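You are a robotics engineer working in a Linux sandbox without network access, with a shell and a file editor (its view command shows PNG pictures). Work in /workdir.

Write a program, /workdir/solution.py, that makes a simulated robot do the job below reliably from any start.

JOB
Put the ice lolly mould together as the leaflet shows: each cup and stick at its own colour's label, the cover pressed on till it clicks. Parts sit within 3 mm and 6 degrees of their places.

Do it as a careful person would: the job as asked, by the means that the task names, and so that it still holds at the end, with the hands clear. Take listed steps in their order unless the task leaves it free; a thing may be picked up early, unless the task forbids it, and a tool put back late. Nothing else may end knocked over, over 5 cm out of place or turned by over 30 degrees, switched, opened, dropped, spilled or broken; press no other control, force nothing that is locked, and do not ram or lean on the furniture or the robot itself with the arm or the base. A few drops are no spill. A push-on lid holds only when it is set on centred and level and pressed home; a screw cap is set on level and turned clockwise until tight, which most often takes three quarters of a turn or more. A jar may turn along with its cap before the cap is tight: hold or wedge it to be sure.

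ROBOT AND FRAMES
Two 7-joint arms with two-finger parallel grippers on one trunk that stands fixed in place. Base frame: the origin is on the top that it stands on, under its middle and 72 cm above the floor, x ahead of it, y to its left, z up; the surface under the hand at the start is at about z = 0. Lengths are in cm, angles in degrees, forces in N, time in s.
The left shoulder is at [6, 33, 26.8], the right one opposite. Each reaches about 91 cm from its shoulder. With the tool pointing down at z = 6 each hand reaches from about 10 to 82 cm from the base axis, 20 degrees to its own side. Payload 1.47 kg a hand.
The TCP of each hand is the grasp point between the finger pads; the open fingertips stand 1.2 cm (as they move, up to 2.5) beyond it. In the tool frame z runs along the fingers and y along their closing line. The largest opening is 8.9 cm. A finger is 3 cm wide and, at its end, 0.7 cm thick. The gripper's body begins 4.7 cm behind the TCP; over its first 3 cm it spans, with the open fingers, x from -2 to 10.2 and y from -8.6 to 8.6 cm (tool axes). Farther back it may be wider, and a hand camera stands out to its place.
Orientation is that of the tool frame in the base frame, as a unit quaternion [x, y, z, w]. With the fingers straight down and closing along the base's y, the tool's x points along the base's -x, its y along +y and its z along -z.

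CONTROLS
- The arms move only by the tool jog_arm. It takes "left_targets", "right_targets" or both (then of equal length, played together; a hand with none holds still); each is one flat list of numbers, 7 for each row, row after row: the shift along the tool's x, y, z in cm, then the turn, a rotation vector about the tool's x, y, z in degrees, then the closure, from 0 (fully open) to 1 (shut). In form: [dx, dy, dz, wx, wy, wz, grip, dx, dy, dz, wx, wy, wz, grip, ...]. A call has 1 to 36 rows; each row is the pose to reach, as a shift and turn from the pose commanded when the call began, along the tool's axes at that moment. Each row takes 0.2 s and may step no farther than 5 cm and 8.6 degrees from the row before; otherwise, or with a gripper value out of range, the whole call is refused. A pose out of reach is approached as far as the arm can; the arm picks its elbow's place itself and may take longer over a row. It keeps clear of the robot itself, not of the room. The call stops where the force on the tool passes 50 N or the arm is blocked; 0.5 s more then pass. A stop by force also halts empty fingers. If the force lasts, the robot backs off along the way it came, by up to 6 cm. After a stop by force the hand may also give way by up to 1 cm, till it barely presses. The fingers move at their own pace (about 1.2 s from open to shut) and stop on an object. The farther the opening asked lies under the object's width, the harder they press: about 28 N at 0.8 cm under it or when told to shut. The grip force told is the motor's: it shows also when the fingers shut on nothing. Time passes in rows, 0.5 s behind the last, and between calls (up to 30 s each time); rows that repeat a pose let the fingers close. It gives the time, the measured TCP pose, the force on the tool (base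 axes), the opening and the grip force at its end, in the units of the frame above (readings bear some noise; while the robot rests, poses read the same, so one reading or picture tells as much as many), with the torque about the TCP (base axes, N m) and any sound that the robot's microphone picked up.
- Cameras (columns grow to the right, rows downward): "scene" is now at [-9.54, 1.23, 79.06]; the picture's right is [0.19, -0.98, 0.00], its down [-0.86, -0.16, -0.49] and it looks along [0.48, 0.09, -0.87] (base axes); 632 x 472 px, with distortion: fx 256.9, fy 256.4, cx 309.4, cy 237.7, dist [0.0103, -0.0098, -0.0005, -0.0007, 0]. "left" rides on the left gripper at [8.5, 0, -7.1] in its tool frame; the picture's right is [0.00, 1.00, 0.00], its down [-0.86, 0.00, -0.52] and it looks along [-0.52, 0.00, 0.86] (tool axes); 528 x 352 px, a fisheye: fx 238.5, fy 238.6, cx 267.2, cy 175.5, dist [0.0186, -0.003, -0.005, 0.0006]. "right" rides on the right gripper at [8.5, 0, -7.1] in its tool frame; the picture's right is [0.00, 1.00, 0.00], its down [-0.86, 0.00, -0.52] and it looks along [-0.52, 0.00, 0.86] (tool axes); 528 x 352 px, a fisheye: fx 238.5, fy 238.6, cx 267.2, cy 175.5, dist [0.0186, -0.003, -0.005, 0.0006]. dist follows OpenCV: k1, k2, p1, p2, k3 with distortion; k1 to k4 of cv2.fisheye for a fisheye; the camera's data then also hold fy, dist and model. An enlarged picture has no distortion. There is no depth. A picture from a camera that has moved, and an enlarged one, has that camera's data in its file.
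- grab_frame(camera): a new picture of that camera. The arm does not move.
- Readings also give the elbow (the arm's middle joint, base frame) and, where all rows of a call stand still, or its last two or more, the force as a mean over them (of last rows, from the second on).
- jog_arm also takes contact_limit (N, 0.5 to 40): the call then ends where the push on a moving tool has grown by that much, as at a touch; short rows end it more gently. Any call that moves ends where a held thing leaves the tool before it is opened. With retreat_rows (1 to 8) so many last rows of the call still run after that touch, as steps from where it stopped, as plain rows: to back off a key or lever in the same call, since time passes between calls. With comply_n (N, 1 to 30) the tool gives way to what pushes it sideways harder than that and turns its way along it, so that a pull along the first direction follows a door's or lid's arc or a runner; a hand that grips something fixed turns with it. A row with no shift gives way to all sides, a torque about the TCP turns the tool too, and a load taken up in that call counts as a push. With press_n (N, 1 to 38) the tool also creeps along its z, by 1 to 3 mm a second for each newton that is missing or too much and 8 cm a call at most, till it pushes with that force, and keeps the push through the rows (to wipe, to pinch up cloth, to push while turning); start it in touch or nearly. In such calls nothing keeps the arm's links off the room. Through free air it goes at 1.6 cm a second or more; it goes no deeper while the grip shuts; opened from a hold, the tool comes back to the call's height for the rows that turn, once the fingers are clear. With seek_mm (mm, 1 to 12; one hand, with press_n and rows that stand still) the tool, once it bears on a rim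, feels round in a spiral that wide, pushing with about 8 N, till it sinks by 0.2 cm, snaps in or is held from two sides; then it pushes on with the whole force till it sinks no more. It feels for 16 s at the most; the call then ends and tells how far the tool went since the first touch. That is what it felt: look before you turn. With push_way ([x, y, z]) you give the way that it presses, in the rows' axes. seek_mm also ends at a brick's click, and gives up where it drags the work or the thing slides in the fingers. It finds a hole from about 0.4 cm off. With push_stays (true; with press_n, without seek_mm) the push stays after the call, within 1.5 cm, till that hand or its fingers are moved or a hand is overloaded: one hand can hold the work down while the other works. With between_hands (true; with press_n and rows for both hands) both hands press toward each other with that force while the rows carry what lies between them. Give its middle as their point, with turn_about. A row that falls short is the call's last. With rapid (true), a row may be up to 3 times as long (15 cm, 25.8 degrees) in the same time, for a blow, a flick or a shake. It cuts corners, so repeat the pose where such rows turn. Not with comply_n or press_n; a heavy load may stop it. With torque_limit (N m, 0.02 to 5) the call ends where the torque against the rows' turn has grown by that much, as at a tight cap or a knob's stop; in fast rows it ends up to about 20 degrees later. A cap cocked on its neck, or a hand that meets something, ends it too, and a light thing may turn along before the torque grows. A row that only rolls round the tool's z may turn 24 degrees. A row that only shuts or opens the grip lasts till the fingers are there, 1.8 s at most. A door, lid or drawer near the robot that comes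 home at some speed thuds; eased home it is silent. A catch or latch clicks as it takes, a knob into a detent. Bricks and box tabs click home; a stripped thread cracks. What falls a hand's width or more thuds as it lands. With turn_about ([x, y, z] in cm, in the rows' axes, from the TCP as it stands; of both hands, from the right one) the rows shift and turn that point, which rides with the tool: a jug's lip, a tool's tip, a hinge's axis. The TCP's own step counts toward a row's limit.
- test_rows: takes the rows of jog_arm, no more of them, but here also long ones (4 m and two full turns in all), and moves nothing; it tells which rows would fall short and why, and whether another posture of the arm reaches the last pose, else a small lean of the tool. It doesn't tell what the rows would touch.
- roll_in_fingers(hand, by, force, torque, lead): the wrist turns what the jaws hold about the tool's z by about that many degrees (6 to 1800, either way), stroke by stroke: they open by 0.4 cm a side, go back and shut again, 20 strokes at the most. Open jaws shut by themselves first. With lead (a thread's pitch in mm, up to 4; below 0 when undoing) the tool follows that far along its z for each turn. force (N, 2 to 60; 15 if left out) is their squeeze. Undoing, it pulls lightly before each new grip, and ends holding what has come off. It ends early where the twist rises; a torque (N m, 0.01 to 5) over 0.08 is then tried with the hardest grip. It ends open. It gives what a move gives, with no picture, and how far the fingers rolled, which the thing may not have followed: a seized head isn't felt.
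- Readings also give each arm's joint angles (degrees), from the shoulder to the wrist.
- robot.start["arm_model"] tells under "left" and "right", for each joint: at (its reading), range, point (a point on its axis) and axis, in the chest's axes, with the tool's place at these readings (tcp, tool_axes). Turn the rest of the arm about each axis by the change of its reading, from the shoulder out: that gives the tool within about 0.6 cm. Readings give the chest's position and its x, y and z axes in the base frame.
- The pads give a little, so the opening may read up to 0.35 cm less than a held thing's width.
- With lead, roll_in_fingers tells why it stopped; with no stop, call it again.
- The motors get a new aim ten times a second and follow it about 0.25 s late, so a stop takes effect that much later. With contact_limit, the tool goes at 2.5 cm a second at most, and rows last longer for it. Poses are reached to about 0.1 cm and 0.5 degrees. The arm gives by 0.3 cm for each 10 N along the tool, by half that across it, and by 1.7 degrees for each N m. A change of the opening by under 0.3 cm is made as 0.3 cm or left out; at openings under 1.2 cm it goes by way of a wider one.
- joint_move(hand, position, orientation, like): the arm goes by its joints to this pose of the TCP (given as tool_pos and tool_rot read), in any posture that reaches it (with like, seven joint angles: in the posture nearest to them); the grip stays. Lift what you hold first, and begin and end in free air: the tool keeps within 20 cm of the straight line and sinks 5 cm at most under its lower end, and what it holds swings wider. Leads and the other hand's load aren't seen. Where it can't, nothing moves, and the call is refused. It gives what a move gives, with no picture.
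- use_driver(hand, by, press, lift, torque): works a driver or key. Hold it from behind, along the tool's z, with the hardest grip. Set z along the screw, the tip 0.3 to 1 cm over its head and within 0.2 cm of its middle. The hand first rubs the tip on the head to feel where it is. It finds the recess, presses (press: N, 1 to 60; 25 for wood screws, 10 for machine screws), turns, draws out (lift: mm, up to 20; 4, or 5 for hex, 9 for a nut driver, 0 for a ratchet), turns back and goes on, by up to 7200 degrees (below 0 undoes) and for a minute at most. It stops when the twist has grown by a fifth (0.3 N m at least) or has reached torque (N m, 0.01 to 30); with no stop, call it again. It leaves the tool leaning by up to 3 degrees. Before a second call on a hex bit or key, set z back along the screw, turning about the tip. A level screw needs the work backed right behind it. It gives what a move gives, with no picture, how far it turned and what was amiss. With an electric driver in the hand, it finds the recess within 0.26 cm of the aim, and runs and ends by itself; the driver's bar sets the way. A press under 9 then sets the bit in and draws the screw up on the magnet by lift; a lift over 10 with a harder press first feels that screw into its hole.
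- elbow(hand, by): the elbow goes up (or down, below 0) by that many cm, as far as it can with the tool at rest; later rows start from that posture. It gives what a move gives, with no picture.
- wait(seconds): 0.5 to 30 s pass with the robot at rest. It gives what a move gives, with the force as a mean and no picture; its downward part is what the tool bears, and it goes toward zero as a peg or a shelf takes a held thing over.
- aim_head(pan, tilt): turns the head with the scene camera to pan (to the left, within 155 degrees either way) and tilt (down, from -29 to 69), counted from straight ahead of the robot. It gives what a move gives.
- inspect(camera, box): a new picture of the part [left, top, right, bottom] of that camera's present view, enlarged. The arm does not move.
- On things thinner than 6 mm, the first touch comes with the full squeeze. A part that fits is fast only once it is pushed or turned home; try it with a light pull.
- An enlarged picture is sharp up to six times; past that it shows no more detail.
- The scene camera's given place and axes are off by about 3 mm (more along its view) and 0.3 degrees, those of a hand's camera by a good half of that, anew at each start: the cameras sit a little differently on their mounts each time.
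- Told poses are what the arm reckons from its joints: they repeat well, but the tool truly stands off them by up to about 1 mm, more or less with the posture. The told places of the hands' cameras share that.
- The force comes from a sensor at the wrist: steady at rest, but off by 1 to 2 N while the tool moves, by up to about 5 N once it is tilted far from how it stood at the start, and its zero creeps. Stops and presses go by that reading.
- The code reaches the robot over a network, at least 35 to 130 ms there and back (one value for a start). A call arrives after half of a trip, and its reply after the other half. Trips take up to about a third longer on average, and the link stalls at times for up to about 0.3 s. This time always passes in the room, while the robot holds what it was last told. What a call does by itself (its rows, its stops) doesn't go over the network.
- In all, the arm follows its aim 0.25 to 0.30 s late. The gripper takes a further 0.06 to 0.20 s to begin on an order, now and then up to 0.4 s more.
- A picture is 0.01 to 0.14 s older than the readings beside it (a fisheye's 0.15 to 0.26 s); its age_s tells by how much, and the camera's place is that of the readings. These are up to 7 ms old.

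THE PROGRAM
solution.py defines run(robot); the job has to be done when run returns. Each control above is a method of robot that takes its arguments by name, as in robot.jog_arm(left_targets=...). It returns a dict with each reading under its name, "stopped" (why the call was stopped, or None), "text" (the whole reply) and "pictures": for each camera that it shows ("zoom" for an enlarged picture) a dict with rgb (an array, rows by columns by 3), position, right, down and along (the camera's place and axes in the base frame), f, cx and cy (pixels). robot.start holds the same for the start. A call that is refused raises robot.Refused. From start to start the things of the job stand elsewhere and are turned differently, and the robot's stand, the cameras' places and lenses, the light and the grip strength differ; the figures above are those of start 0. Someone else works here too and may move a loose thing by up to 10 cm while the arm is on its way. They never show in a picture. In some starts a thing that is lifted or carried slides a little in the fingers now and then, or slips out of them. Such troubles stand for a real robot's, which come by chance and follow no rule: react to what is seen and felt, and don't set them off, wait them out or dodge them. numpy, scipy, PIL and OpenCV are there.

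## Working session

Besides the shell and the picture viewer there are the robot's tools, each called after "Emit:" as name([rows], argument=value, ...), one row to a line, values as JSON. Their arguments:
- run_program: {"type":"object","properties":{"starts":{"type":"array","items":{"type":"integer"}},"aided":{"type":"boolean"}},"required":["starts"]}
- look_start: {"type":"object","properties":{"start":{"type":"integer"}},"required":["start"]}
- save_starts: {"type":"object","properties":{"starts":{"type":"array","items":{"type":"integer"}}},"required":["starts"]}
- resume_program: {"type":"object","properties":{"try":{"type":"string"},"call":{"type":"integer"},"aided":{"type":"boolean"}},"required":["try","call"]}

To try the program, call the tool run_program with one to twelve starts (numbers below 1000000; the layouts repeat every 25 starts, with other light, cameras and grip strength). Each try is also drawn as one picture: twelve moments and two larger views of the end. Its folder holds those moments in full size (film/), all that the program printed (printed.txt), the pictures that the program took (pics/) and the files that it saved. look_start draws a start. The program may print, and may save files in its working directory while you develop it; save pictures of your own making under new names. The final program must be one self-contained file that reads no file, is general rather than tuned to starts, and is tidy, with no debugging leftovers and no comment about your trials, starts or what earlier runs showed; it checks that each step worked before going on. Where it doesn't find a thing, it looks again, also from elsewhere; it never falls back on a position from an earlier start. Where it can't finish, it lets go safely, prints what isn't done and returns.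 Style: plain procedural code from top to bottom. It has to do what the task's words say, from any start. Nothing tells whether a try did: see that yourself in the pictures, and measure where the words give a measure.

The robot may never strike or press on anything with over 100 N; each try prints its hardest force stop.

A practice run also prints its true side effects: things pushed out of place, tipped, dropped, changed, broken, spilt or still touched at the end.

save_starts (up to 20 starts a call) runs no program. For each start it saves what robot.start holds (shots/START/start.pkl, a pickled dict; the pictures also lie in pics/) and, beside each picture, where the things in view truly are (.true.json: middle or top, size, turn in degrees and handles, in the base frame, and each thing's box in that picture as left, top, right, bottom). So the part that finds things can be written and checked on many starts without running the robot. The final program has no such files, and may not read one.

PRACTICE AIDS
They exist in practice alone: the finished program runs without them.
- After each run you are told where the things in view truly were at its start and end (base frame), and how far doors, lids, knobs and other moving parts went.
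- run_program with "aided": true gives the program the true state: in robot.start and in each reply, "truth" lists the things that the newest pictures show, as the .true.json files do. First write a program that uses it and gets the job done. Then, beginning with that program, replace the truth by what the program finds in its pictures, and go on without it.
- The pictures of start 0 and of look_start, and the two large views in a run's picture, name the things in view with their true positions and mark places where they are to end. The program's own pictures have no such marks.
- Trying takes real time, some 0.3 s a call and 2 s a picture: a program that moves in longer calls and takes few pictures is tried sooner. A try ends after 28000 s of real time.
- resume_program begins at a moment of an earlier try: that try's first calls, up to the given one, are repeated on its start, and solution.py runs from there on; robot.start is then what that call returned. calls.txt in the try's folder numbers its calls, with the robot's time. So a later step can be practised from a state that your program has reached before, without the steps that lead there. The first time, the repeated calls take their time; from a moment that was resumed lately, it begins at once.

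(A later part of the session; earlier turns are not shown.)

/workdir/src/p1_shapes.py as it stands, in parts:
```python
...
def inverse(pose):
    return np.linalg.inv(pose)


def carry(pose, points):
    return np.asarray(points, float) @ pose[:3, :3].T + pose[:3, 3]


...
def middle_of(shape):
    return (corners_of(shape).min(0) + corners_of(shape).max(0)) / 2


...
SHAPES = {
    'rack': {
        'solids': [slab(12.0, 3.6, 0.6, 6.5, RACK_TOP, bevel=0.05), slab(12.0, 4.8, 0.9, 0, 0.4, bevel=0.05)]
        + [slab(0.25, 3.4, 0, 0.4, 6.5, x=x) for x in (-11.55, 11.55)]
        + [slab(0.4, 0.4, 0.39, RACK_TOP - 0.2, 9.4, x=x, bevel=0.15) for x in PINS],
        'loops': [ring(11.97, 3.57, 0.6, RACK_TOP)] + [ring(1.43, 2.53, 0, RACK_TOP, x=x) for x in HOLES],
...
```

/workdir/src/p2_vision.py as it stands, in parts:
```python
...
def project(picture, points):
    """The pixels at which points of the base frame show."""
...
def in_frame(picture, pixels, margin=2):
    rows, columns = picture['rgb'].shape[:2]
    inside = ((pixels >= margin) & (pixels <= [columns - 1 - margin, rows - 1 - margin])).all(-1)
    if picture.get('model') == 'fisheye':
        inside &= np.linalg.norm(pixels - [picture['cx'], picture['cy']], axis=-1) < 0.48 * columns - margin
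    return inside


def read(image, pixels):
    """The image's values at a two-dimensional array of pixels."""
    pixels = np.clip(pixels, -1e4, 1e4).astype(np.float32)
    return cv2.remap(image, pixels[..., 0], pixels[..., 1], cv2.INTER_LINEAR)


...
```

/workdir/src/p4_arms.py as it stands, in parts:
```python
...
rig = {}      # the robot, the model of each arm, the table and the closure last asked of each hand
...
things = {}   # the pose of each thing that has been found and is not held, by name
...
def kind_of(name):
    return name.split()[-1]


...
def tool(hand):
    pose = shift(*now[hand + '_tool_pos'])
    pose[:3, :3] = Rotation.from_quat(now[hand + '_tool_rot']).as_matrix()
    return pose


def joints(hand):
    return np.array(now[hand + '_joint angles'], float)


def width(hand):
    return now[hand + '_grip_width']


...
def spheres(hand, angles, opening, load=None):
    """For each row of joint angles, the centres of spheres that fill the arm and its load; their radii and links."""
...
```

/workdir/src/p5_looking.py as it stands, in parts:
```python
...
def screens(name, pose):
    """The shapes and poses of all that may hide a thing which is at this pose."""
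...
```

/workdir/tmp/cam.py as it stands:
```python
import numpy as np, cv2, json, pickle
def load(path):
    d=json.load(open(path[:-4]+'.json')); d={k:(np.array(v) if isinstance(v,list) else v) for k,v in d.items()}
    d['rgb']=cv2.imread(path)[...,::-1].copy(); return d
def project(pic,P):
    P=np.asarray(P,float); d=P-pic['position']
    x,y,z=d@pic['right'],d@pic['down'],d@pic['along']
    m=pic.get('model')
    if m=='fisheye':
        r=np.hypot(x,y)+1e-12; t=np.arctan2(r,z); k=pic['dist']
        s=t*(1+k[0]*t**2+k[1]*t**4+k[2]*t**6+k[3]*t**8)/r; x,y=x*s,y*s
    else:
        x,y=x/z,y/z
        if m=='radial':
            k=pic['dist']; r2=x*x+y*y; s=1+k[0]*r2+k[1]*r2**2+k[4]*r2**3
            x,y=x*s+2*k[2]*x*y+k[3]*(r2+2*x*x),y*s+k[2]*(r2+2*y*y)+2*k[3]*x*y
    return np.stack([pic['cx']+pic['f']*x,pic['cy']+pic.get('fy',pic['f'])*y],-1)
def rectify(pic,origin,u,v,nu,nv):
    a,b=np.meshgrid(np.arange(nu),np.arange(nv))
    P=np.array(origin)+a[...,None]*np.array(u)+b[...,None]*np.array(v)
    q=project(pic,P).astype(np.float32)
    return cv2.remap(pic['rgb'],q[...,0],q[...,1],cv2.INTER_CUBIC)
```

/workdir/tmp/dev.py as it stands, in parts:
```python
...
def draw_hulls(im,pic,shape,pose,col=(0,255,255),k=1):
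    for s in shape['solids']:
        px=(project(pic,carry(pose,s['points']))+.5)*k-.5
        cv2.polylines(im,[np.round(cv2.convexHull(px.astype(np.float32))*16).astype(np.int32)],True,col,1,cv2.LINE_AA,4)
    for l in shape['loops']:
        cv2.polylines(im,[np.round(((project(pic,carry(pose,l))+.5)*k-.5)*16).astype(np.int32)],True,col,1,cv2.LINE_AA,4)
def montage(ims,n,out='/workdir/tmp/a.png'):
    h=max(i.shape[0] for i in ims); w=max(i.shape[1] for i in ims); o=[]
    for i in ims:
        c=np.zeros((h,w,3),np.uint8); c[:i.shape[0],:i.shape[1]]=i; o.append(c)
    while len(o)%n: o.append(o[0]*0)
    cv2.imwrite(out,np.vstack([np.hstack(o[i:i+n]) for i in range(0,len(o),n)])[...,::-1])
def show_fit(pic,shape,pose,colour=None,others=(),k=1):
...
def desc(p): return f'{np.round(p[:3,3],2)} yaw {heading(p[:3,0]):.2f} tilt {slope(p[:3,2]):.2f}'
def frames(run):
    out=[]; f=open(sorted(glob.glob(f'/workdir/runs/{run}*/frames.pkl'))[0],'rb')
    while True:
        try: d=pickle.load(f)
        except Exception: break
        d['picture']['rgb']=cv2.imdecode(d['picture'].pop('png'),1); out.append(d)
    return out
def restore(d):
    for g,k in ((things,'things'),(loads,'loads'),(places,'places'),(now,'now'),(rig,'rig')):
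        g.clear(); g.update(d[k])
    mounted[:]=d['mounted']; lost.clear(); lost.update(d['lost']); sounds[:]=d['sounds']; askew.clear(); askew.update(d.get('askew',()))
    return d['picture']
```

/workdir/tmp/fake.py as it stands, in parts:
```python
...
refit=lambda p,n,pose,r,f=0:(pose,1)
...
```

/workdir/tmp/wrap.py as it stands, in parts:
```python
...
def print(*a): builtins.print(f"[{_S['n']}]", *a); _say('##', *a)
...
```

```bash
cd /workdir && cp -r src src_023; ls runs/023_start24; sed -n '/^19 /,/^66 /p' runs/023_start24/log.txt | cut -c1-210 | head -120
```

```text
calls.txt
film
film.png
frames.pkl
log.txt
pics
printed.txt
solution.py
start.pkl
19 t36 jog_arm left (59.28 36.33 23.22 yaw 97.9 tilt 179.8) w 4.48 F [-0.1, -0.1, -0.1] q [2, 12, -7, 101, 1, 67, 94]  stopped in row 8 (left hand): the held thing left the tool; the comman ['heard: thud']
## Trying again: the yellow cup has slipped out of the fingers.
--- mount yellow cup
--- survey yellow cup
20 t37 joint_move left (53.08 42.61 44.78 yaw 105.2 tilt 179.7) w 4.48 F [-0.1, 0.6, -0.2] q [-2, 6, -11, 73, 1, 101, 93] dq 7  
21 t40 joint_move left (35.80 43.76 61.09 yaw 113.4 tilt 180.0) w 4.48 F [-0.2, 0.0, 0.1] q [-6, 0, -14, 45, 0, 135, 94] dq 14  
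22 picture #7 scene zoom f 707
23 picture #8 scene zoom f 676
24 picture #9 scene zoom f 714
      locate rack (41.99 7.23 0.02 yaw -80.3 tilt 0.0) share 0.94 err 0.19 0.03 0.02 ang 0.7 truetilt 0 0.4s
      locate rack (42.00 7.27 0.03 yaw -80.5 tilt 0.0) share 0.94 err 0.20 0.07 0.03 ang 0.5 truetilt 0 1.2s
      locate rack (42.00 7.26 0.02 yaw -80.5 tilt 0.0) share 0.96 err 0.20 0.06 0.02 ang 0.5 truetilt 0 0.5s
      locate wood stand (41.58 -19.84 0.02 yaw -99.9 tilt 0.0) share 0.96  0.2s
      locate wood stand (41.59 -19.83 0.02 yaw -99.8 tilt 0.0) share 0.94  0.2s
      locate yellow cup None share 0.00  0.1s
      locate yellow cup (66.02 34.98 1.15 yaw 33.3 tilt 85.4) share 0.94 err 0.38 0.37 -0.05 ang 0.5 truetilt 85 0.2s
      locate yellow cup (66.01 34.98 1.15 yaw 33.2 tilt 85.4) share 0.96 err 0.38 0.36 -0.05 ang 0.5 truetilt 85 0.2s
      locate purple cup (31.31 26.13 -0.00 yaw 84.1 tilt 0.0) share 1.00 err 0.11 0.23 -0.00 ang 0.1 truetilt 0 0.2s
      locate purple cup (31.30 26.12 -0.00 yaw 84.1 tilt 0.0) share 0.99 err 0.10 0.23 -0.00 ang 0.1 truetilt 0 0.2s
      locate green cup (43.44 29.09 -0.04 yaw 64.6 tilt 0.0) share 1.00 err 0.24 0.28 -0.04 ang 0.4 truetilt 0 0.2s
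      locate green cup (43.43 29.07 -0.04 yaw 64.8 tilt 0.0) share 1.00 err 0.23 0.27 -0.04 ang 0.2 truetilt 0 0.2s
      locate orange cup (36.72 37.25 -0.01 yaw 124.0 tilt 0.0) share 1.00 err 0.12 0.35 -0.01 ang 0.0 truetilt 0 0.2s
      locate orange cup (36.71 37.24 -0.01 yaw 124.1 tilt 0.0) share 1.00 err 0.11 0.34 -0.01 ang 0.1 truetilt 0 0.1s
      locate cover (19.06 13.56 0.02 yaw -102.1 tilt 0.0) share 0.89 err -0.04 -0.04 0.02 ang 0.9 truetilt 0 0.2s
      locate cover (19.12 13.63 0.03 yaw -102.5 tilt 0.0) share 0.90 err 0.02 0.03 0.03 ang 0.5 truetilt 0 0.3s
      locate cover (19.11 13.62 0.04 yaw -102.5 tilt 0.0) share 0.88 err 0.01 0.02 0.04 ang 0.5 truetilt 0 0.3s
      locate yellow stick (42.09 -17.36 0.58 yaw 79.7 tilt 0.0) share 1.00 err 0.29 -0.16 -0.02 ang 0.3 truetilt 0 0.2s
      locate yellow stick (42.09 -17.34 0.58 yaw 80.8 tilt 0.0) share 1.00 err 0.29 -0.14 -0.02 ang 0.8 truetilt 0 0.2s
      locate yellow stick (57.54 3.88 0.60 yaw 89.6 tilt 0.0) share 0.59 err 15.74 21.08 0.00 ang 9.6 truetilt 0 0.2s
      locate purple stick (25.51 -36.87 2.73 yaw 8.6 tilt 104.3) share 0.94 err 0.11 -0.31 -0.01 ang 0.7 truetilt 104 0.1s
      locate purple stick (25.50 -36.89 2.73 yaw 9.0 tilt 104.3) share 0.88 err 0.11 -0.31 -0.01 ang 1.0 truetilt 104 0.1s
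      locate green stick (42.79 -12.36 0.61 yaw 79.8 tilt 0.0) share 0.98 err 0.19 -0.06 0.01 ang 0.2 truetilt 0 0.2s
      locate green stick (42.81 -12.34 0.61 yaw 79.6 tilt 0.0) share 0.98 err 0.21 -0.04 0.01 ang 0.4 truetilt 0 0.2s
      locate orange stick (41.27 -22.34 0.57 yaw 81.3 tilt 0.0) share 0.98 err 0.37 -0.24 -0.03 ang 1.3 truetilt 0 0.1s
      locate orange stick (41.24 -22.31 0.59 yaw 80.4 tilt 0.0) share 0.91 err 0.34 -0.21 -0.01 ang 0.4 truetilt 0 0.2s
--- pick_up yellow cup
25 t50 joint_move left (58.48 42.69 42.25 yaw -17.1 tilt 178.5) w 4.48 F [-0.2, -0.1, 0.3] q [-7, 17, -3, 63, -1, 100, -28] dq 5  
26 t54 joint_move left (68.00 36.29 16.17 yaw -146.5 tilt 179.9) w 4.48 F [-0.1, 0.0, 0.3] q [-4, 33, 2, 83, -1, 65, -149] dq 3  
27 t55 jog_arm left (68.00 36.29 16.15 yaw -147.0 tilt 179.9) w 6.48 F [-0.1, -0.1, 0.1] q [-5, 33, 2, 83, -1, 65, -149]   
28 picture #10 left wide f 238
      locate yellow cup (65.73 34.51 1.09 yaw 33.0 tilt 85.4) share 0.80 err 0.11 -0.12 -0.11 ang 0.4 truetilt 85 0.2s
## Trying again: the yellow cup or a thing near it has been moved.
--- mount yellow cup
--- pick_up yellow cup
29 t57 joint_move left (71.15 38.00 16.34 yaw -147.0 tilt 159.9) w 6.48 F [0.2, -0.1, 0.1] q [-2, 27, 0, 97, -16, 40, -138] dq 1  
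30 t59 jog_arm left (71.06 38.05 16.22 yaw -147.1 tilt 160.1) w 7.48 F [-3.0, 0.4, -0.8] q [-2, 28, 0, 97, -16, 40, -138]   
31 picture #11 left wide f 238
      locate yellow cup (65.69 34.50 1.10 yaw 33.0 tilt 85.4) share 0.94 err 0.07 -0.13 -0.10 ang 0.4 truetilt 85 0.2s
32 t60 jog_arm left (71.09 37.99 13.06 yaw -147.2 tilt 159.9) w 7.53 F [-2.4, -0.4, 1.2] q [-2, 30, 0, 98, -17, 35, -137]   
33 t62 jog_arm left (70.95 38.03 12.09 yaw -147.1 tilt 160.0) w 7.48 F [-1.7, -0.1, -0.3] q [-2, 31, 0, 99, -18, 34, -136] guarded stopped in row 4 (left hand): the force on the tool changed by as much 
34 t63 jog_arm left (69.86 37.27 15.97 yaw -147.0 tilt 159.9) w 7.48 F [0.3, 0.1, 0.2] q [-2, 25, 0, 100, -17, 38, -136]   
## Trying again: the fingers met something on their way to the yellow cup.
35 t64 jog_arm left (70.00 37.30 16.73 yaw -147.0 tilt 159.9) w 7.48 F [0.1, -0.2, -0.1] q [-2, 25, 0, 100, -17, 39, -137]  off [0.14 0.03 0.16] [ 0.  0. -0.]  
--- mount yellow cup
--- pick_up yellow cup
36 t65 joint_move left (71.00 37.95 16.21 yaw -147.1 tilt 160.2) w 7.48 F [-2.9, -0.3, 1.1] q [-2, 27, 1, 97, -17, 40, -138] dq 1 off [-0.11 -0.08 -0.08] [ 0.   0.2 -0.1]  
37 t66 jog_arm left (70.99 37.97 16.21 yaw -147.2 tilt 160.1) w 7.48 F [-2.8, -0.9, 0.6] q [-3, 27, 1, 97, -17, 40, -138]  off [-0.12 -0.06 -0.08] [ 0.1  0.2 -0.2]  
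38 picture #12 left wide f 238
      locate yellow cup (65.71 34.52 1.06 yaw 32.9 tilt 85.4) share 0.89 err 0.09 -0.12 -0.14 ang 0.4 truetilt 85 0.2s
39 t68 jog_arm left (71.04 38.04 13.06 yaw -147.1 tilt 159.9) w 7.48 F [-1.9, -0.3, 0.7] q [-2, 30, 0, 98, -18, 36, -136]   
40 t69 jog_arm left (70.97 37.98 12.74 yaw -147.3 tilt 160.2) w 7.48 F [-3.4, -0.1, -1.0] q [-2, 30, 0, 98, -18, 36, -136] guarded stopped in row 3 (left hand): the force on the tool changed by as much 
41 t70 jog_arm left (69.87 37.25 16.54 yaw -147.0 tilt 159.9) w 7.48 F [0.2, 0.1, -0.3] q [-2, 25, 1, 100, -17, 39, -136]   
## Trying again: the fingers met something on their way to the yellow cup.
--- mount yellow cup
--- pick_up yellow cup
42 t72 joint_move left (71.00 37.92 16.29 yaw -147.2 tilt 160.1) w 7.53 F [-3.4, -0.8, 1.1] q [0, 27, -2, 97, -15, 40, -139] dq 2 off [-0.12 -0.1  -0.  ] [-0.   0.1 -0.2]  
43 t73 jog_arm left (71.00 37.92 16.29 yaw -147.2 tilt 160.1) w 7.53 F [-3.1, -0.6, 1.1] q [0, 27, -2, 97, -15, 39, -139]  off [-0.12 -0.1  -0.  ] [-0.   0.1 -0.2]  
44 picture #13 left wide f 238
      locate yellow cup (65.71 34.53 1.05 yaw 33.1 tilt 85.4) share 0.93 err 0.08 -0.10 -0.14 ang 0.4 truetilt 85 0.5s
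45 t74 jog_arm left (71.02 38.06 13.01 yaw -147.1 tilt 159.9) w 7.53 F [-1.9, -0.1, 0.8] q [0, 30, -2, 99, -16, 35, -138]   
46 t76 jog_arm left (70.97 38.07 12.44 yaw -147.2 tilt 160.2) w 7.48 F [-2.3, 0.2, -1.0] q [0, 30, -2, 99, -16, 35, -137] guarded stopped in row 3 (left hand): the force on the tool changed by as much 
47 t77 jog_arm left (69.87 37.27 16.33 yaw -147.0 tilt 160.0) w 7.48 F [0.1, 0.1, -0.3] q [0, 25, -2, 100, -16, 38, -137]   
## Trying again: the fingers met something on their way to the yellow cup.
--- mount yellow cup
--- pick_up yellow cup
48 t78 joint_move left (71.03 37.97 16.31 yaw -147.2 tilt 160.0) w 7.48 F [-3.9, -1.0, 0.4] q [-1, 27, -1, 97, -15, 40, -139] dq 0  
49 t80 jog_arm left (71.04 37.96 16.29 yaw -147.3 tilt 160.1) w 7.53 F [-3.5, -1.1, 0.9] q [-1, 27, -1, 97, -15, 39, -139]   
50 picture #14 left wide f 238
      locate yellow cup (65.69 34.52 1.11 yaw 33.1 tilt 85.4) share 0.91 err 0.06 -0.11 -0.09 ang 0.4 truetilt 85 0.3s
51 t81 jog_arm left (71.02 37.96 13.04 yaw -147.4 tilt 160.0) w 7.53 F [-3.1, -1.0, 1.4] q [-1, 30, -2, 99, -16, 35, -137]   
52 t82 jog_arm left (70.97 38.02 12.76 yaw -147.4 tilt 160.1) w 7.48 F [-2.5, -0.1, -0.4] q [-1, 30, -1, 99, -16, 35, -137] guarded stopped in row 3 (left hand): the force on the tool changed by as much 
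53 t83 jog_arm left (69.92 37.28 16.57 yaw -147.0 tilt 160.1) w 7.48 F [0.3, 0.1, 0.3] q [-1, 25, -1, 100, -16, 39, -137]   
## Trying again: the fingers met something on their way to the yellow cup.
--- mount yellow cup
--- pick_up yellow cup
54 t85 joint_move left (71.02 37.93 16.26 yaw -147.2 tilt 160.3) w 7.53 F [-3.8, -1.1, 1.2] q [-2, 27, 0, 97, -15, 40, -139] dq 0 off [-0.09 -0.12 -0.03] [-0.1  0.3 -0.3]  
55 t86 jog_arm left (71.02 37.93 16.26 yaw -147.2 tilt 160.3) w 7.53 F [-3.7, -1.4, 1.2] q [-2, 27, 0, 97, -15, 40, -139]  off [-0.09 -0.12 -0.03] [-0.1  0.3 -0.3]  
56 picture #15 left wide f 238
      locate yellow cup (65.71 34.53 1.07 yaw 33.1 tilt 85.4) share 0.89 err 0.08 -0.10 -0.13 ang 0.4 truetilt 85 0.2s
57 t87 jog_arm left (71.08 38.03 13.11 yaw -146.9 tilt 160.0) w 7.53 F [-1.6, 0.2, 1.2] q [-1, 30, -1, 98, -17, 36, -137]   
58 t89 jog_arm left (70.98 38.09 12.05 yaw -147.0 tilt 160.3) w 7.45 F [-2.5, 0.6, -1.4] q [-1, 31, -1, 99, -17, 35, -136] guarded stopped in row 4 (left hand): the force on the tool changed by as much 
59 t90 jog_arm left (69.90 37.23 15.90 yaw -147.0 tilt 160.0) w 7.48 F [0.0, 0.2, 0.0] q [-1, 26, 0, 100, -17, 38, -137]   
## Trying again: the fingers met something on their way to the yellow cup.
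60 t91 jog_arm left (70.00 37.18 16.75 yaw -146.8 tilt 159.7) w 7.48 F [0.2, 0.0, 0.2] q [-1, 25, 0, 100, -17, 39, -137]  off [ 0.1  -0.05  0.14] [-0.  -0.4  0.1]  
--- mount yellow cup
--- pick_up yellow cup
61 t95 joint_move left (19.03 77.62 21.19 yaw -42.1 tilt 146.2) w 7.48 F [0.0, -0.1, 0.4] q [-32, 6, -27, 117, -32, 69, -83] dq 0  
62 t98 joint_move left (48.82 63.45 17.11 yaw 39.1 tilt 172.5) w 7.48 F [0.4, 0.1, 0.1] q [-19, 14, -14, 109, -5, 57, 8] dq 0  
63 t101 joint_move left (67.78 35.94 16.88 yaw 121.7 tilt 159.6) w 7.48 F [0.0, -0.1, 0.0] q [-5, 23, -2, 101, 24, 45, 100] dq 1  
64 t102 jog_arm left (67.74 36.04 16.86 yaw 121.2 tilt 159.6) w 8.88 F [-0.3, 0.2, -0.1] q [-5, 23, -2, 101, 24, 46, 100]   
65 picture #16 left wide f 238
      locate yellow cup (65.77 34.59 1.04 yaw 32.9 tilt 85.4) share 1.00 err 0.15 -0.05 -0.15 ang 0.4 truetilt 85 0.3s
66 t104 jog_arm left (68.03 36.31 13.00 yaw 121.2 tilt 159.5) w 8.88 F [-0.2, -0.1, -0.1] q [-6, 27, -2, 102, 26, 41, 97]   
```

```bash
cd /workdir && export OMP_NUM_THREADS=1 && cat > tmp/t.py <<'EOF'
exec(open('/workdir/tmp/dev.py').read())
F=frames('023_start24')
for d in F:
    if d['n'] in (28,31,38):
        restore(d); c,r,l=spheres('left',joints('left')[None],width('left')); c=c[0]
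        k=np.argsort(-(c[:,0]+r))[:3]
        print(d['n'],desc(rig['table']),[(int(l[i]),round(c[i,0]+r[i],2),carry(inverse(tool('left')),c[i]).round(1).tolist(),r[i]) for i in k])
EOF
python tmp/t.py; sed -n '/^100 /,/^112 /p' runs/023_start175/log.txt | cut -c1-190; echo; sed -n '/^98 /,/^110 /p' runs/023_start139/log.txt | cut -c1-190;  echo; sed -n '/^99 /,/^110 /p' runs/023_start181/log.txt | cut -c1-190
```

```text
28 [ 74.5 -53.5   0. ] yaw 0.00 tilt 0.00 [(7, np.float64(74.11), [-3.8, -0.0, -9.8], np.float64(2.9)), (5, np.float64(73.65), [0.0, -0.0, -26.1], np.float64(5.6)), (5, np.float64(73.65), [0.0, -0.0, -26.1], np.float64(5.6))]
31 [ 74.5 -53.5   0. ] yaw 0.00 tilt 0.00 [(7, np.float64(75.32), [0.0, -6.5, -4.6], np.float64(2.0)), (7, np.float64(75.01), [-1.3, -4.1, 1.4], np.float64(0.35)), (7, np.float64(74.68), [-1.3, -4.1, 0.2], np.float64(0.35))]
38 [ 74.5 -53.5   0. ] yaw 0.00 tilt 0.00 [(7, np.float64(75.2), [-0.0, -6.5, -4.6], np.float64(2.0)), (7, np.float64(74.91), [-1.3, -4.0, 1.4], np.float64(0.35)), (7, np.float64(74.58), [-1.3, -4.0, 0.2], np.float64(0.35))]
100 t169 jog_arm left (16.29 14.99 7.75 yaw -90.9 tilt 160.1) w 7.45 F [0.3, 0.4, 0.1] q [52, -22, 16, 164, -2, 55, -23] guarded  
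101 picture #30 left zoom f 260
      refit cover (16.24 15.55 0.03 yaw -90.8 tilt 0.0) share 0.90 moved 0.07 0.1 err -0.16 -0.05 0.03 ang 0.2 truetilt 0
102 t170 jog_arm left (16.20 14.97 7.84 yaw -90.9 tilt 160.2) w 7.45 F [0.3, 0.4, 0.1] q [53, -22, 16, 164, -2, 56, -23]   
103 t173 jog_arm left (16.21 14.97 3.30 yaw -90.9 tilt 160.1) w 7.45 F [0.2, 0.3, 0.2] q [50, -12, 18, 166, -6, 44, -19] guarded  
104 t175 jog_arm left (16.21 14.95 3.32 yaw -90.9 tilt 160.1) w 5.59 F [0.1, 0.1, 0.8] q [50, -12, 18, 166, -6, 44, -19]   
105 t177 jog_arm left (16.16 14.94 17.86 yaw -90.9 tilt 160.1) w 5.59 F [0.2, 0.4, -0.9] q [53, -36, 14, 155, -1, 78, -27]   
--- put_in left
106 t180 joint_move left (43.74 22.47 17.82 yaw -15.3 tilt 159.9) w 5.59 F [0.2, 0.0, -1.1] q [21, 5, -6, 118, 0, 78, 0] dq 6 off [-0.12 -0.11  0.04] [ 0.1  0.1 -0.3]  
--- check_grip left left
107 picture #31 left zoom f 222
      fit None (43.06 22.44 14.57 yaw -15.3 tilt 0.4) share 0.88 step [-0.11 -0.22  0.02] [ 0.   0.1 -0. ] err -0.04 -0.26 0.17 ang 0.5 truetilt 0
      fit None (43.01 22.45 14.56 yaw -15.3 tilt 0.5) share 0.92 step [-0.05 -0.   -0.01] [0.  0.2 0. ] err -0.09 -0.25 0.16 ang 0.6 truetilt 0
108 picture #32 left wide f 238
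      locate rack (40.38 9.29 0.10 yaw -15.2 tilt 0.1) share 0.79 err 0.58 -0.11 0.10 ang 0.2 truetilt 0 1.3s
109 picture #33 left zoom f 123
      refit rack (40.35 9.26 0.12 yaw -15.3 tilt 0.1) share 0.51 moved 0.04 0.1 err 0.55 -0.14 0.12 ang 0.3 truetilt 0
## Trying again: the rack has been moved.
--- mount cover
--- put_in left
110 t182 joint_move left (44.67 22.71 17.72 yaw -15.3 tilt 160.4) w 5.59 F [0.3, 0.2, -1.0] q [29, 6, -14, 117, 1, 77, -1] dq 3  
--- check_grip left left
111 picture #34 left zoom f 218
      fit None (43.94 22.64 14.47 yaw -15.2 tilt 0.2) share 0.93 step [-0.02 -0.03  0.02] [-0.  -0.2  0. ] err -0.06 -0.26 0.07 ang 0.3 truetilt 0
      fit None (43.94 22.64 14.47 yaw -15.2 tilt 0.2) share 0.93 step [-0. -0.  0.] [-0. -0.  0.] err -0.06 -0.26 0.07 ang 0.3 truetilt 0
112 picture #35 left wide f 238

98 t164 jog_arm left (24.98 -9.23 13.02 yaw -91.9 tilt 179.8) w 7.55 F [0.2, 0.5, 0.2] q [58, 6, 8, 127, -1, 47, -25]   
99 t167 jog_arm left (24.96 -9.22 7.39 yaw -91.9 tilt 179.7) w 7.55 F [0.1, 0.1, 0.3] q [64, 13, 2, 129, -1, 38, -26] guarded  
100 picture #30 left zoom f 290
      refit cover (24.97 -9.28 -0.10 yaw -91.8 tilt 0.0) share 0.92 moved 0.08 0.1 err 0.07 0.12 -0.10 ang 0.2 truetilt 0
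101 t168 jog_arm left (24.97 -9.24 7.42 yaw -91.9 tilt 179.8) w 7.55 F [0.0, 0.0, 0.3] q [64, 13, 2, 129, -1, 38, -26]   
102 t171 jog_arm left (24.98 -9.30 2.86 yaw -91.9 tilt 179.8) w 7.55 F [0.0, -0.1, 0.1] q [63, 19, 2, 130, -2, 31, -25] guarded  
103 t172 jog_arm left (24.98 -9.29 2.85 yaw -91.9 tilt 179.8) w 4.55 F [0.0, 0.4, 0.3] q [63, 19, 2, 130, -2, 31, -25]   
104 t174 jog_arm left (24.97 -9.29 2.85 yaw -91.9 tilt 179.9) w 7.55 F [0.1, -0.1, 0.3] q [63, 19, 2, 130, -2, 31, -25]   
## Trying again: the fingers closed to 4.55 cm on the cover.
105 t176 jog_arm left (24.99 -9.27 16.23 yaw -91.9 tilt 179.8) w 7.55 F [0.1, 0.0, 0.3] q [62, 3, 4, 124, 0, 52, -26]   
--- mount cover
--- pick_up cover
106 t178 joint_move left (24.98 -9.28 16.42 yaw -91.9 tilt 179.8) w 7.55 F [0.0, 0.0, 0.0] q [62, 3, 4, 124, 0, 53, -26] dq 6  
107 t178 jog_arm left (24.98 -9.28 16.39 yaw -91.9 tilt 179.7) w 7.55 F [0.0, -0.1, 0.2] q [62, 3, 4, 124, 0, 53, -26]   
108 picture #31 left wide f 238
      locate cover (33.41 -4.64 -0.00 yaw -92.2 tilt 0.0) share 0.86 err 0.11 0.16 -0.00 ang 0.2 truetilt 0 0.7s
      locate rack (42.00 -16.42 0.06 yaw -88.1 tilt 0.1) share 0.82 err -0.10 0.08 0.06 ang 0.2 truetilt 0 1.4s
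## Trying again: the cover or a thing near it has been moved.
--- mount cover
--- pick_up cover
109 t188 joint_move left (33.53 -1.68 16.41 yaw 88.1 tilt 179.9) w 7.55 F [0.1, 0.1, 0.2] q [52, -1, -1, 129, 0, 52, 140] dq 0  
110 t188 jog_arm left (33.51 -1.69 16.42 yaw 87.9 tilt 179.9) w 7.55 F [0.0, 0.0, 0.2] q [52, -1, -1, 129, 0, 52, 139]   

99 t169 joint_move right (12.53 18.57 16.43 yaw 37.2 tilt 179.7) w 8.87 F [-0.1, -0.3, -0.1] q [80, 13, 3, 112, -1, 55, 46] dq 2  
100 t171 jog_arm right (12.53 18.57 16.43 yaw 37.2 tilt 179.7) w 7.6 F [-0.1, -0.2, -0.1] q [80, 13, 3, 112, -1, 55, 46]   
101 picture #29 right wide f 238
      locate cover (15.02 20.62 -0.01 yaw -142.4 tilt 0.0) share 0.91 err 0.22 0.02 -0.01 ang 0.4 truetilt 0 0.3s
102 t172 jog_arm right (12.68 18.79 12.97 yaw 37.7 tilt 179.9) w 7.6 F [0.1, -0.2, -0.1] q [79, 16, 4, 113, -1, 51, 46]   
103 t175 jog_arm right (12.63 18.81 7.47 yaw 37.7 tilt 179.9) w 7.6 F [-0.1, -0.2, -0.1] q [79, 22, 4, 116, -2, 43, 46] guarded  
104 picture #30 right zoom f 248
      refit cover (14.98 20.86 -0.00 yaw -142.4 tilt 0.0) share 0.26 moved 0.24 0.0 err -4.22 5.26 -0.00 ang 0.4 truetilt 0
## Trying again: the cover has been moved.
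105 t176 jog_arm right (12.63 18.83 16.23 yaw 37.7 tilt 179.9) w 7.6 F [0.0, -0.3, -0.3] q [78, 14, 5, 111, -2, 55, 46]   
--- mount cover
--- pick_up cover
106 t182 joint_move right (35.01 -6.61 17.96 yaw 36.9 tilt 160.4) w 7.6 F [-0.1, -0.3, 0.1] q [59, -3, -8, 128, -18, 67, 22] dq 5  
107 t186 joint_move right (12.28 18.45 16.79 yaw -142.5 tilt 159.8) w 7.6 F [-0.5, -0.3, 0.0] q [72, 6, 16, 125, -27, 39, -110] dq 5  
108 t187 jog_arm right (12.26 18.46 16.79 yaw -142.5 tilt 159.8) w 7.6 F [-0.4, -0.2, 0.2] q [72, 6, 16, 125, -27, 39, -110]   
109 picture #31 right wide f 238
      locate cover (19.16 15.55 -0.02 yaw -142.5 tilt 0.0) share 0.88 err -0.04 -0.05 -0.02 ang 0.5 truetilt 0 1.1s
## Trying again: the cover or a thing near it has been moved.
--- mount cover
--- pick_up cover
110 t193 joint_move right (19.21 15.52 16.49 yaw -142.4 tilt 179.9) w 7.6 F [-0.2, -0.1, 0.2] q [65, 10, 10, 115, -2, 54, -141] dq 3  
```

```bash
cd /workdir && export OMP_NUM_THREADS=1 && cat > tmp/t.py <<'EOF'
exec(open('/workdir/tmp/dev.py').read())
F=frames('023_start175'); ims=[]
for d in F:
    if d['n'] in (108,109,112,113):
        p=restore(d); pose,sh=refit(p,'rack',things['rack'],.5)
        ims.append(show_fit(p,SHAPES['rack'],pose,None,screens('rack',pose))); print(d['n'],desc(pose),sh,desc(d['truth']['rack']))
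montage(ims,2)
EOF
python tmp/t.py; cat tmp/fake.py | head -60
```

```text
108 [40.38  9.28  0.09] yaw -15.18 tilt 0.12 0.7619047619047619 [39.8  9.4  0. ] yaw -15.00 tilt 0.00
109 [40.35  9.26  0.12] yaw -15.26 tilt 0.12 0.5135135135135135 [39.8  9.4  0. ] yaw -15.00 tilt 0.00
112 [40.01  9.3   0.11] yaw -14.95 tilt 0.10 0.8169014084507042 [39.8  9.4  0. ] yaw -15.00 tilt 0.00
113 [39.78  9.32  0.08] yaw -14.85 tilt 0.08 0.8742138364779874 [39.8  9.4  0. ] yaw -15.00 tilt 0.00
exec(open('/workdir/tmp/dev.py').read())
np.set_printoptions(precision=1,suppress=True,linewidth=200)
def put(hand,q):
    p=links(rig[hand],q[None])[0,7]
    now[hand+'_joint angles']=list(q); now[hand+'_tool_pos']=list(p[:3,3]); now[hand+'_tool_rot']=Rotation.from_matrix(p[:3,:3]).as_quat(); rig[hand]['aim']=p
stat={'calls':0,'room':9}
def travel(hand,goal):
    r=route(hand,goal); put(hand,goal); stat['calls']+=sum(1+int((np.abs(b-a)/[45,45,45,45,70,70,180]).max()) for a,b in zip(r,r[1:]))
    if len(r)>4: print('   long route',hand,len(r))
def slide(hand,goal,pace=2,**k):
    if hand in loads and k:
        low=carry(goal@loads[hand][1],np.vstack([b['points'] for b in SHAPES[kind_of(loads[hand][0])]['solids']]))[:,2].min()
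        if low<0: goal=shift(z=-low)@goal
    q=joints(hand)[None]; a=tool(hand)
    for g in np.linspace(a,goal,4)[1:] if apart(a,goal)[1]<3 else [goal]:
        u,_,vt=np.linalg.svd(g[:3,:3]); g=g.copy(); g[:3,:3]=u@vt
        q,ok=solve(rig[hand],q,g[None],10)
    if not ok[0]: print('   slide not ok',hand,q,goal[:3,3])
    put(hand,q[0]); stat['calls']+=1
    room=clearance(hand,q,width(hand))[0][0]
    if room<0: print('   arm room',hand,room)
    return {'stopped':None}
def set_opening(hand,w): now[hand+'_grip_width']=float(np.clip(w,0,OPEN))
def close_on(hand,name,grip,across):
    now[hand+'_grip_width']=across; rig[hand]['holding']=across; loads[hand]=name,inverse(grip)
    log.append(f"{name}:{hand[0]}{slope(-tool(hand)[:3,2]):.0f}"+('' if across==TOP_GRIPS[kind_of(name)][0][1] else f'/{across}')+('F' if joints(hand)[5]<0 else '')+(f"[{tool(other(hand))[:3,2]}]" if len(loads)>1 else ''))
take_picture=lambda *a:None
sight=lambda p,n:True
look_round=lambda p,n:None
refit=lambda p,n,pose,r,f=0:(pose,1)
check_grip=lambda h,c:True
fit=lambda p,s,pose,*a,**k:(pose,1)
check_place=lambda p,n:None
has_clicked=lambda:True
def survey(n): lost.discard(n)
if os.path.exists('/workdir/tmp/fake_extra.py'): exec(open('/workdir/tmp/fake_extra.py').read())
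for s in [int(a) for a in sys.argv[1:]] or range(25):
    st=start_of(s); now.clear(); now.update(st); things.clear(); things.update({k:v for k,v in truth_things(s).items() if k!='stand'}); loads.clear(); mounted.clear(); lost.clear()
    if s==6: things['purple stick']=on_table(0.5,-17,-139)@shift(z=.6)
    rig.update(random=np.random.default_rng(0),table=find_table(st['pictures']['scene']),setbacks=0)
    for h in HANDS: rig[h]=model_arm(h); rig[h]['aim']=tool(h)
    places['cover']=shift(z=7)
    for c,x in zip(('orange','green','purple','yellow'),HOLES): places[c+' cup']=shift(x,0,.8); places[c+' stick']=shift(x,0,3.75)
    log=[]; t0=time.time(); stat['calls']=0
    for h in HANDS: park(h)
    for n in PARTS:
        if n not in things: print('   unknown',n); continue
        try: persist(mount,n)
        except Setback as e: print('   FAIL',n,e); loads.clear()
    print(s,' '.join(log).replace(' cup','C').replace(' stick','S').replace('yellow','y').replace('purple','p').replace('green','g').replace('orange','o'),stat['calls'],round(time.time()-t0),flush=True)
```

View /workdir/tmp/a.png

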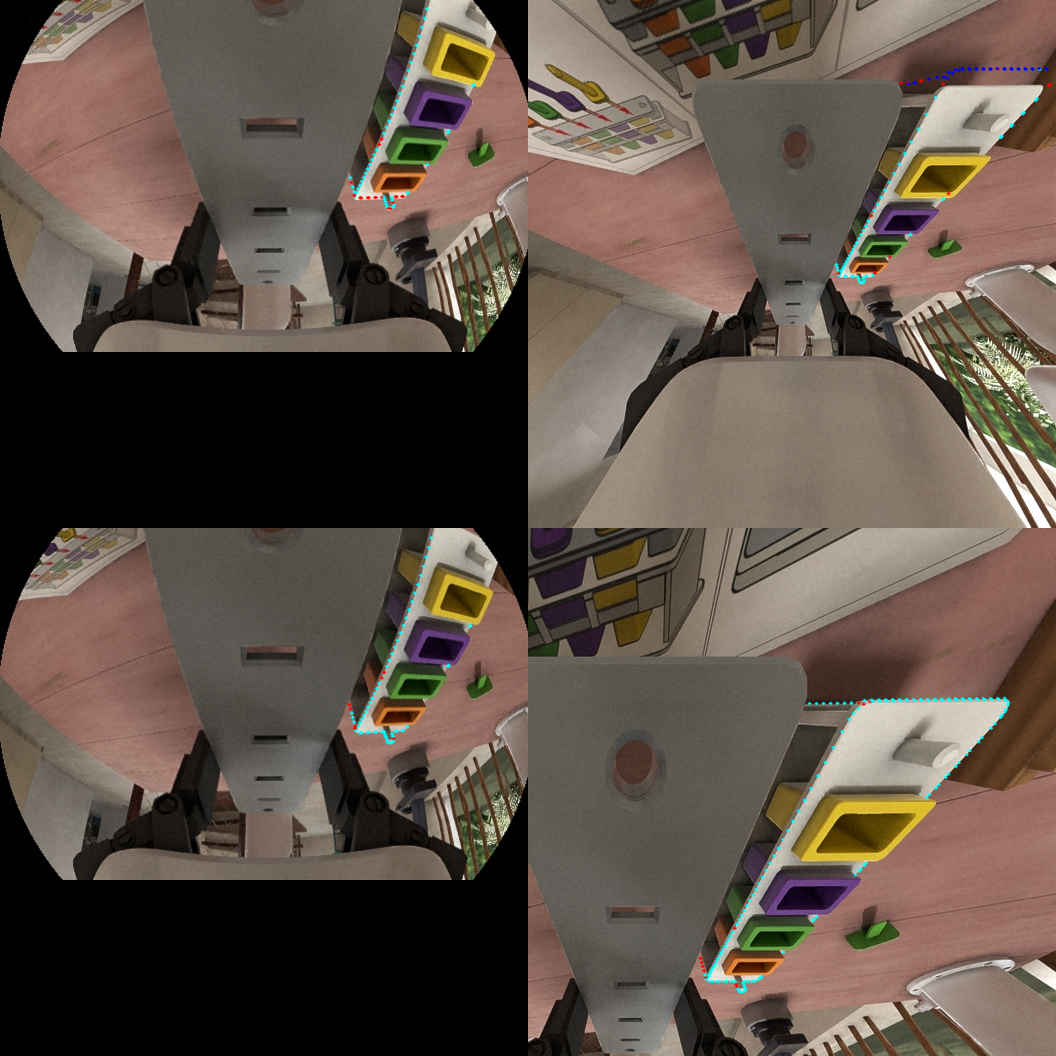

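```bash
cd /workdir && cat tmp/slips.sh; for f in runs/01[1-6]_*/log.txt runs/023_*/log.txt; do awk -v f=$(basename $(dirname $f)) '/^--- pick_up|^--- hand_over|^--- put_in/{ph=$2} /^[0-9]+ t/{prev=cur; cur=$0} /has slipped/{split(prev,a," "); split(cur,b," "); print f, ph, $5,$6, b[3], a[2], b[2], a[5],a[6],a[7],"->",b[5],b[6],b[7]}' $f; done; for f in runs/017_*/printed.txt; do echo $f; grep -c "TEST DROP" $f; grep "Giving" $f | cut -c1-100; done
```

```text
for f in $(grep -l "slipped out" runs/$1*/log.txt); do echo "== $f"; grep -B5 "slipped out" $f | grep -v "^ \|^---\|picture" | sed 's/ F \[.*q \[[^]]*\]//; s/yaw [-0-9.]* //' | cut -c1-150; done
012_start5 put_in yellow cup joint_move t34 t36 (34.08 29.60 23.35 -> (26.46 13.94 23.15
012_start6 put_in yellow cup joint_move t35 t36 (23.77 -33.02 73.98 -> (37.83 7.43 23.34
012_start6 hand_over yellow cup jog_arm t69 t73 (20.08 4.18 17.29 -> (20.12 4.20 7.30
012_start7 pick_up cover has jog_arm t161 t162 (17.66 13.83 2.93 -> (17.62 13.86 11.57
015_start3 put_in orange cup joint_move t147 t148 (43.51 34.23 23.19 -> (40.09 19.23 23.20
015_start5 pick_up purple cup jog_arm t69 t71 (46.89 28.52 8.55 -> (46.90 28.55 20.03
015_start7 pick_up yellow cup jog_arm t36 t38 (42.72 51.63 8.62 -> (42.71 51.64 23.25
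015_start8 hand_over green stick joint_move t303 t307 (36.83 1.37 18.97 -> (24.54 -10.56 18.89
015_start9 pick_up green cup jog_arm t107 t109 (41.91 17.01 8.58 -> (41.92 17.00 16.75
016_start22 pick_up yellow cup jog_arm t30 t32 (40.37 29.66 8.58 -> (40.36 29.67 16.37
023_start158 pick_up orange cup jog_arm t133 t135 (27.02 44.96 8.57 -> (26.98 44.92 23.22
023_start158 pick_up cover has jog_arm t216 t218 (21.39 24.25 2.95 -> (21.39 24.23 11.07
023_start163 put_in yellow cup joint_move t43 t44 (26.72 30.85 34.99 -> (30.70 22.31 35.41
023_start24 pick_up yellow cup jog_arm t33 t36 (59.32 36.30 8.70 -> (59.28 36.33 23.22
runs/017_start28/printed.txt
1
[101] Giving up: neither hand can get at the yellow cup. Not in place: yellow cup, purple cup, green
runs/017_start29/printed.txt
3
[282] Giving up: neither hand can get at the green cup. Not in place: green cup, orange cup, cover, 
runs/017_start35/printed.txt
3
[280] Giving up: neither hand can get at the orange cup. Not in place: orange cup, cover, yellow sti
runs/017_start37/printed.txt
6
[568] Giving up: the fingers met something on their way to the purple stick. Not in place: purple st
runs/017_start39/printed.txt
7
[561] Giving up: neither hand can get at the orange stick. Not in place: orange stick
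runs/017_start43/printed.txt
7
[696] Giving up: neither hand can get at the green stick. Not in place: green stick, orange stick
```

```bash
cd /workdir && export OMP_NUM_THREADS=1 && cat tmp/landings.py; cat > tmp/t.py <<'EOF'
exec(open('/workdir/tmp/dev.py').read())
ims=[]
for run,name in (('017_start28','yellow cup'),('017_start29','green cup'),('017_start35','orange cup'),('017_start37','purple stick'),('017_start39','orange stick'),('017_start43','green stick')):
    F=frames(run); last=F[-1]; restore(last); pose=things[name]; mid=carry(pose,middle_of(SHAPES[kind_of(name)]))
    best=None
    for d in F[-25:]:
        p=d['picture']; px=project(p,mid); dist=np.linalg.norm(mid-p['position'])
        if in_frame(p,px,40) and (mid-p['position'])@p['along']>0 and (best is None or p['f']/dist>best[0]) and dist>14: best=(p['f']/dist,d,px)
    k,d,px=best; p=d['picture']; z=420/(k*30); im=cv2.resize(p['rgb'],None,fx=z,fy=z,interpolation=cv2.INTER_CUBIC); draw_hulls(im,p,SHAPES[kind_of(name)],pose,k=z)
    ims.append(cv2.getRectSubPix(im,(420,420),tuple(px*z))); print(run,name,desc(pose),name in askew,'in rack',carry(inverse(things['rack']),mid).round(1),last['truth'].get(name) is not None and desc(last['truth'][name]))
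montage(ims,3)
EOF
python tmp/t.py
```

```text
exec(open('/workdir/tmp/dev.py').read())
import re
def stuck_frames(run,pattern='neither hand can get at the ([a-z ]+)\.'):
    """last picture before the first such setback for each part"""
    L=open(f'/workdir/runs/{run}/log.txt').read().splitlines(); k=0; out={}; 
    for l in L:
        m=re.search(r'picture #(\d+) (\w+)',l)
        if m: k=int(m[1])
        m=re.search(pattern,l)
        if m: out.setdefault(m[1],[]).append(k)
    return out
def crop(p,name,k=3,size=(420,340),draw=True):
    pose=things[name]; sh=SHAPES[kind_of(name)]; c=carry(pose,middle_of(sh))
    k=min(22/(p['f']/np.linalg.norm(c-p['position'])),4)
    im=cv2.resize(p['rgb'],None,fx=k,fy=k,interpolation=cv2.INTER_CUBIC)
    if draw: draw_hulls(im,p,sh,pose,k=k)
    return cv2.getRectSubPix(im,size,tuple(map(float,project(p,c)*k)))
if __name__=='__main__':
    ims=[]
    for run in sys.argv[1:]:
        F=frames(run)
        for name,ks in stuck_frames(run).items():
            k=ks[min(3,len(ks)-1)]
            restore(F[min(k,len(F)-1)]); T=dict(things); p=restore(F[k-1]); things.update(T)
            im=crop(p,name); cv2.putText(im,f'{run[4:]} {name} x{len(ks)}',(4,16),0,.55,(255,255,255),1); ims.append(im)
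            print(run,name,k,desc(things[name]),'in rack frame',carry(inverse(things['rack']),carry(things[name],middle_of(SHAPES[kind_of(name)]))).round(1))
    montage(ims,4)
017_start28 yellow cup [41.88 12.2   1.16] yaw 97.14 tilt 85.40 False in rack [-2.8 -3.8  1.5] [40.96 12.34  1.67] yaw -83.00 tilt 85.00
017_start29 green cup [29.26 25.59  1.15] yaw 15.99 tilt 85.39 False in rack [ -7.2 -11.3   1.4] [28.84 25.74  1.17] yaw 16.00 tilt 85.00
017_start35 orange cup [45.2  17.14  2.1 ] yaw 118.67 tilt 84.10 False in rack [1.5 6.4 2.6] [50.2  15.41  2.63] yaw -60.00 tilt 89.00
017_start37 purple stick [ 11.52 -44.6    2.66] yaw -136.46 tilt 104.35 False in rack [ 44.7 -26.2   1.5] [ 11.44 -44.44   2.71] yaw 43.00 tilt 104.00
017_start39 orange stick [ 49.89 -31.     2.72] yaw 120.67 tilt 104.30 False in rack [9.9 6.7 1.6] [ 49.45 -23.05   2.52] yaw -114.00 tilt 99.00
017_start43 green stick [ 48.88 -10.86  -0.55] yaw 3.34 tilt 39.40 False in rack [25.2  5.1  2.9] [49.1  -9.83  0.13] yaw 7.00 tilt 41.00
```

View /workdir/tmp/a.png

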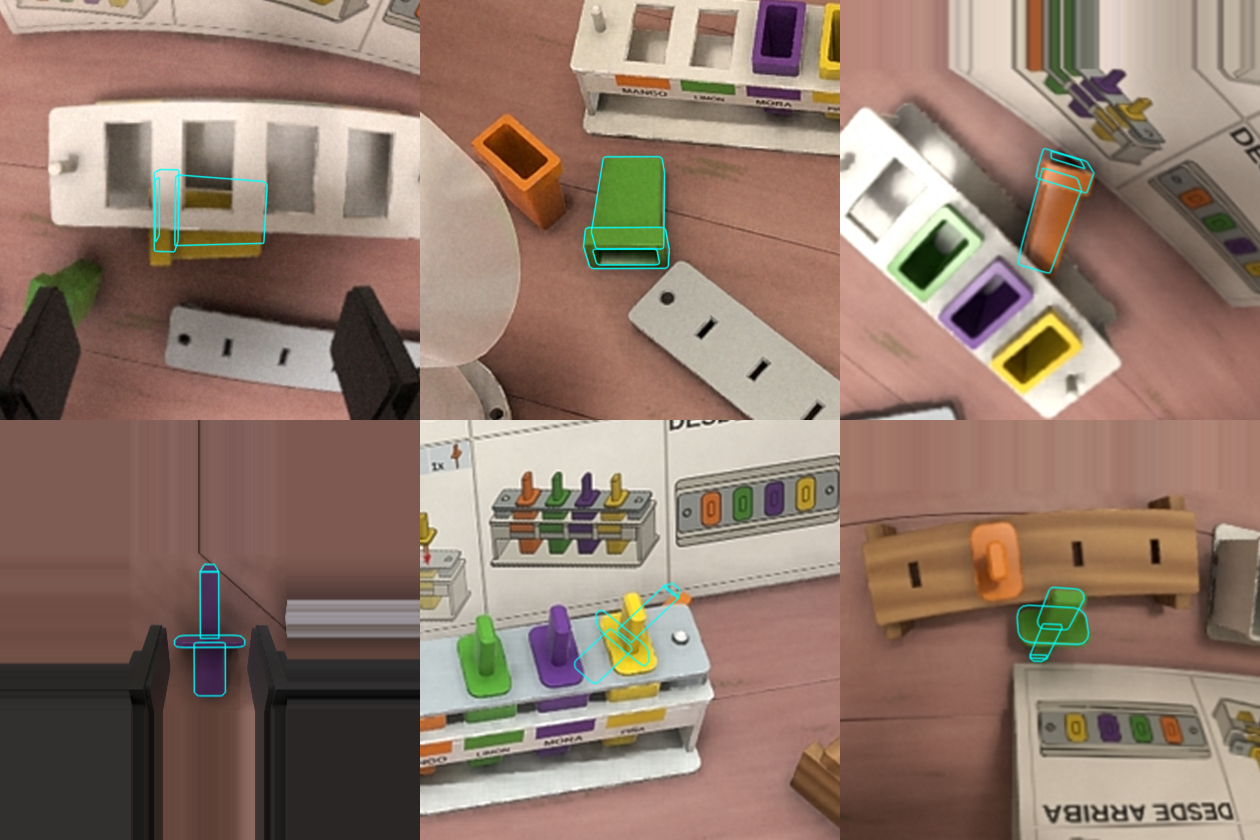

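```bash
cd /workdir && grep -B3 "met something" runs/017_start37/log.txt | grep "stopped\|met" | tail -12 | cut -c1-150; export OMP_NUM_THREADS=1; cat > tmp/t.py <<'EOF'
exec(open('/workdir/tmp/dev.py').read())
F=frames('017_start37'); ims=[]
for d in F[-7:-1]:
    p=restore(d); ims.append(cv2.resize(p['rgb'],None,fx=.8,fy=.8)); print(d['n'],d['camera'],desc(tool(d['camera'])) if d['camera']!='scene' else '')
montage(ims,3)
EOF
python tmp/t.py
```

```text
## Trying again: the fingers met something on their way to the purple stick.
## Trying again: the fingers met something on their way to the purple stick.
## Trying again: the fingers met something on their way to the purple stick.
## Trying again: the fingers met something on their way to the purple stick.
## Trying again: the fingers met something on their way to the purple stick.
## Trying again: the fingers met something on their way to the purple stick.
## Trying again: the fingers met something on their way to the purple stick.
## Trying again: the fingers met something on their way to the purple stick.
## Trying again: the fingers met something on their way to the purple stick.
## Giving up: the fingers met something on their way to the purple stick. Not in place: purple stick, green stick, orange stick
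521 left [ 16.92 -39.27   7.49] yaw -136.48 tilt 135.00
532 right [ 16.97 -39.28  16.51] yaw -136.87 tilt 134.94
535 right [ 17.07 -39.35   7.52] yaw -136.76 tilt 135.05
547 left [ 17.1  -39.24  16.48] yaw -136.35 tilt 134.90
550 left [ 16.98 -39.25   7.49] yaw -136.35 tilt 134.90
562 right [ 17.09 -39.16  16.5 ] yaw -136.53 tilt 135.24
```

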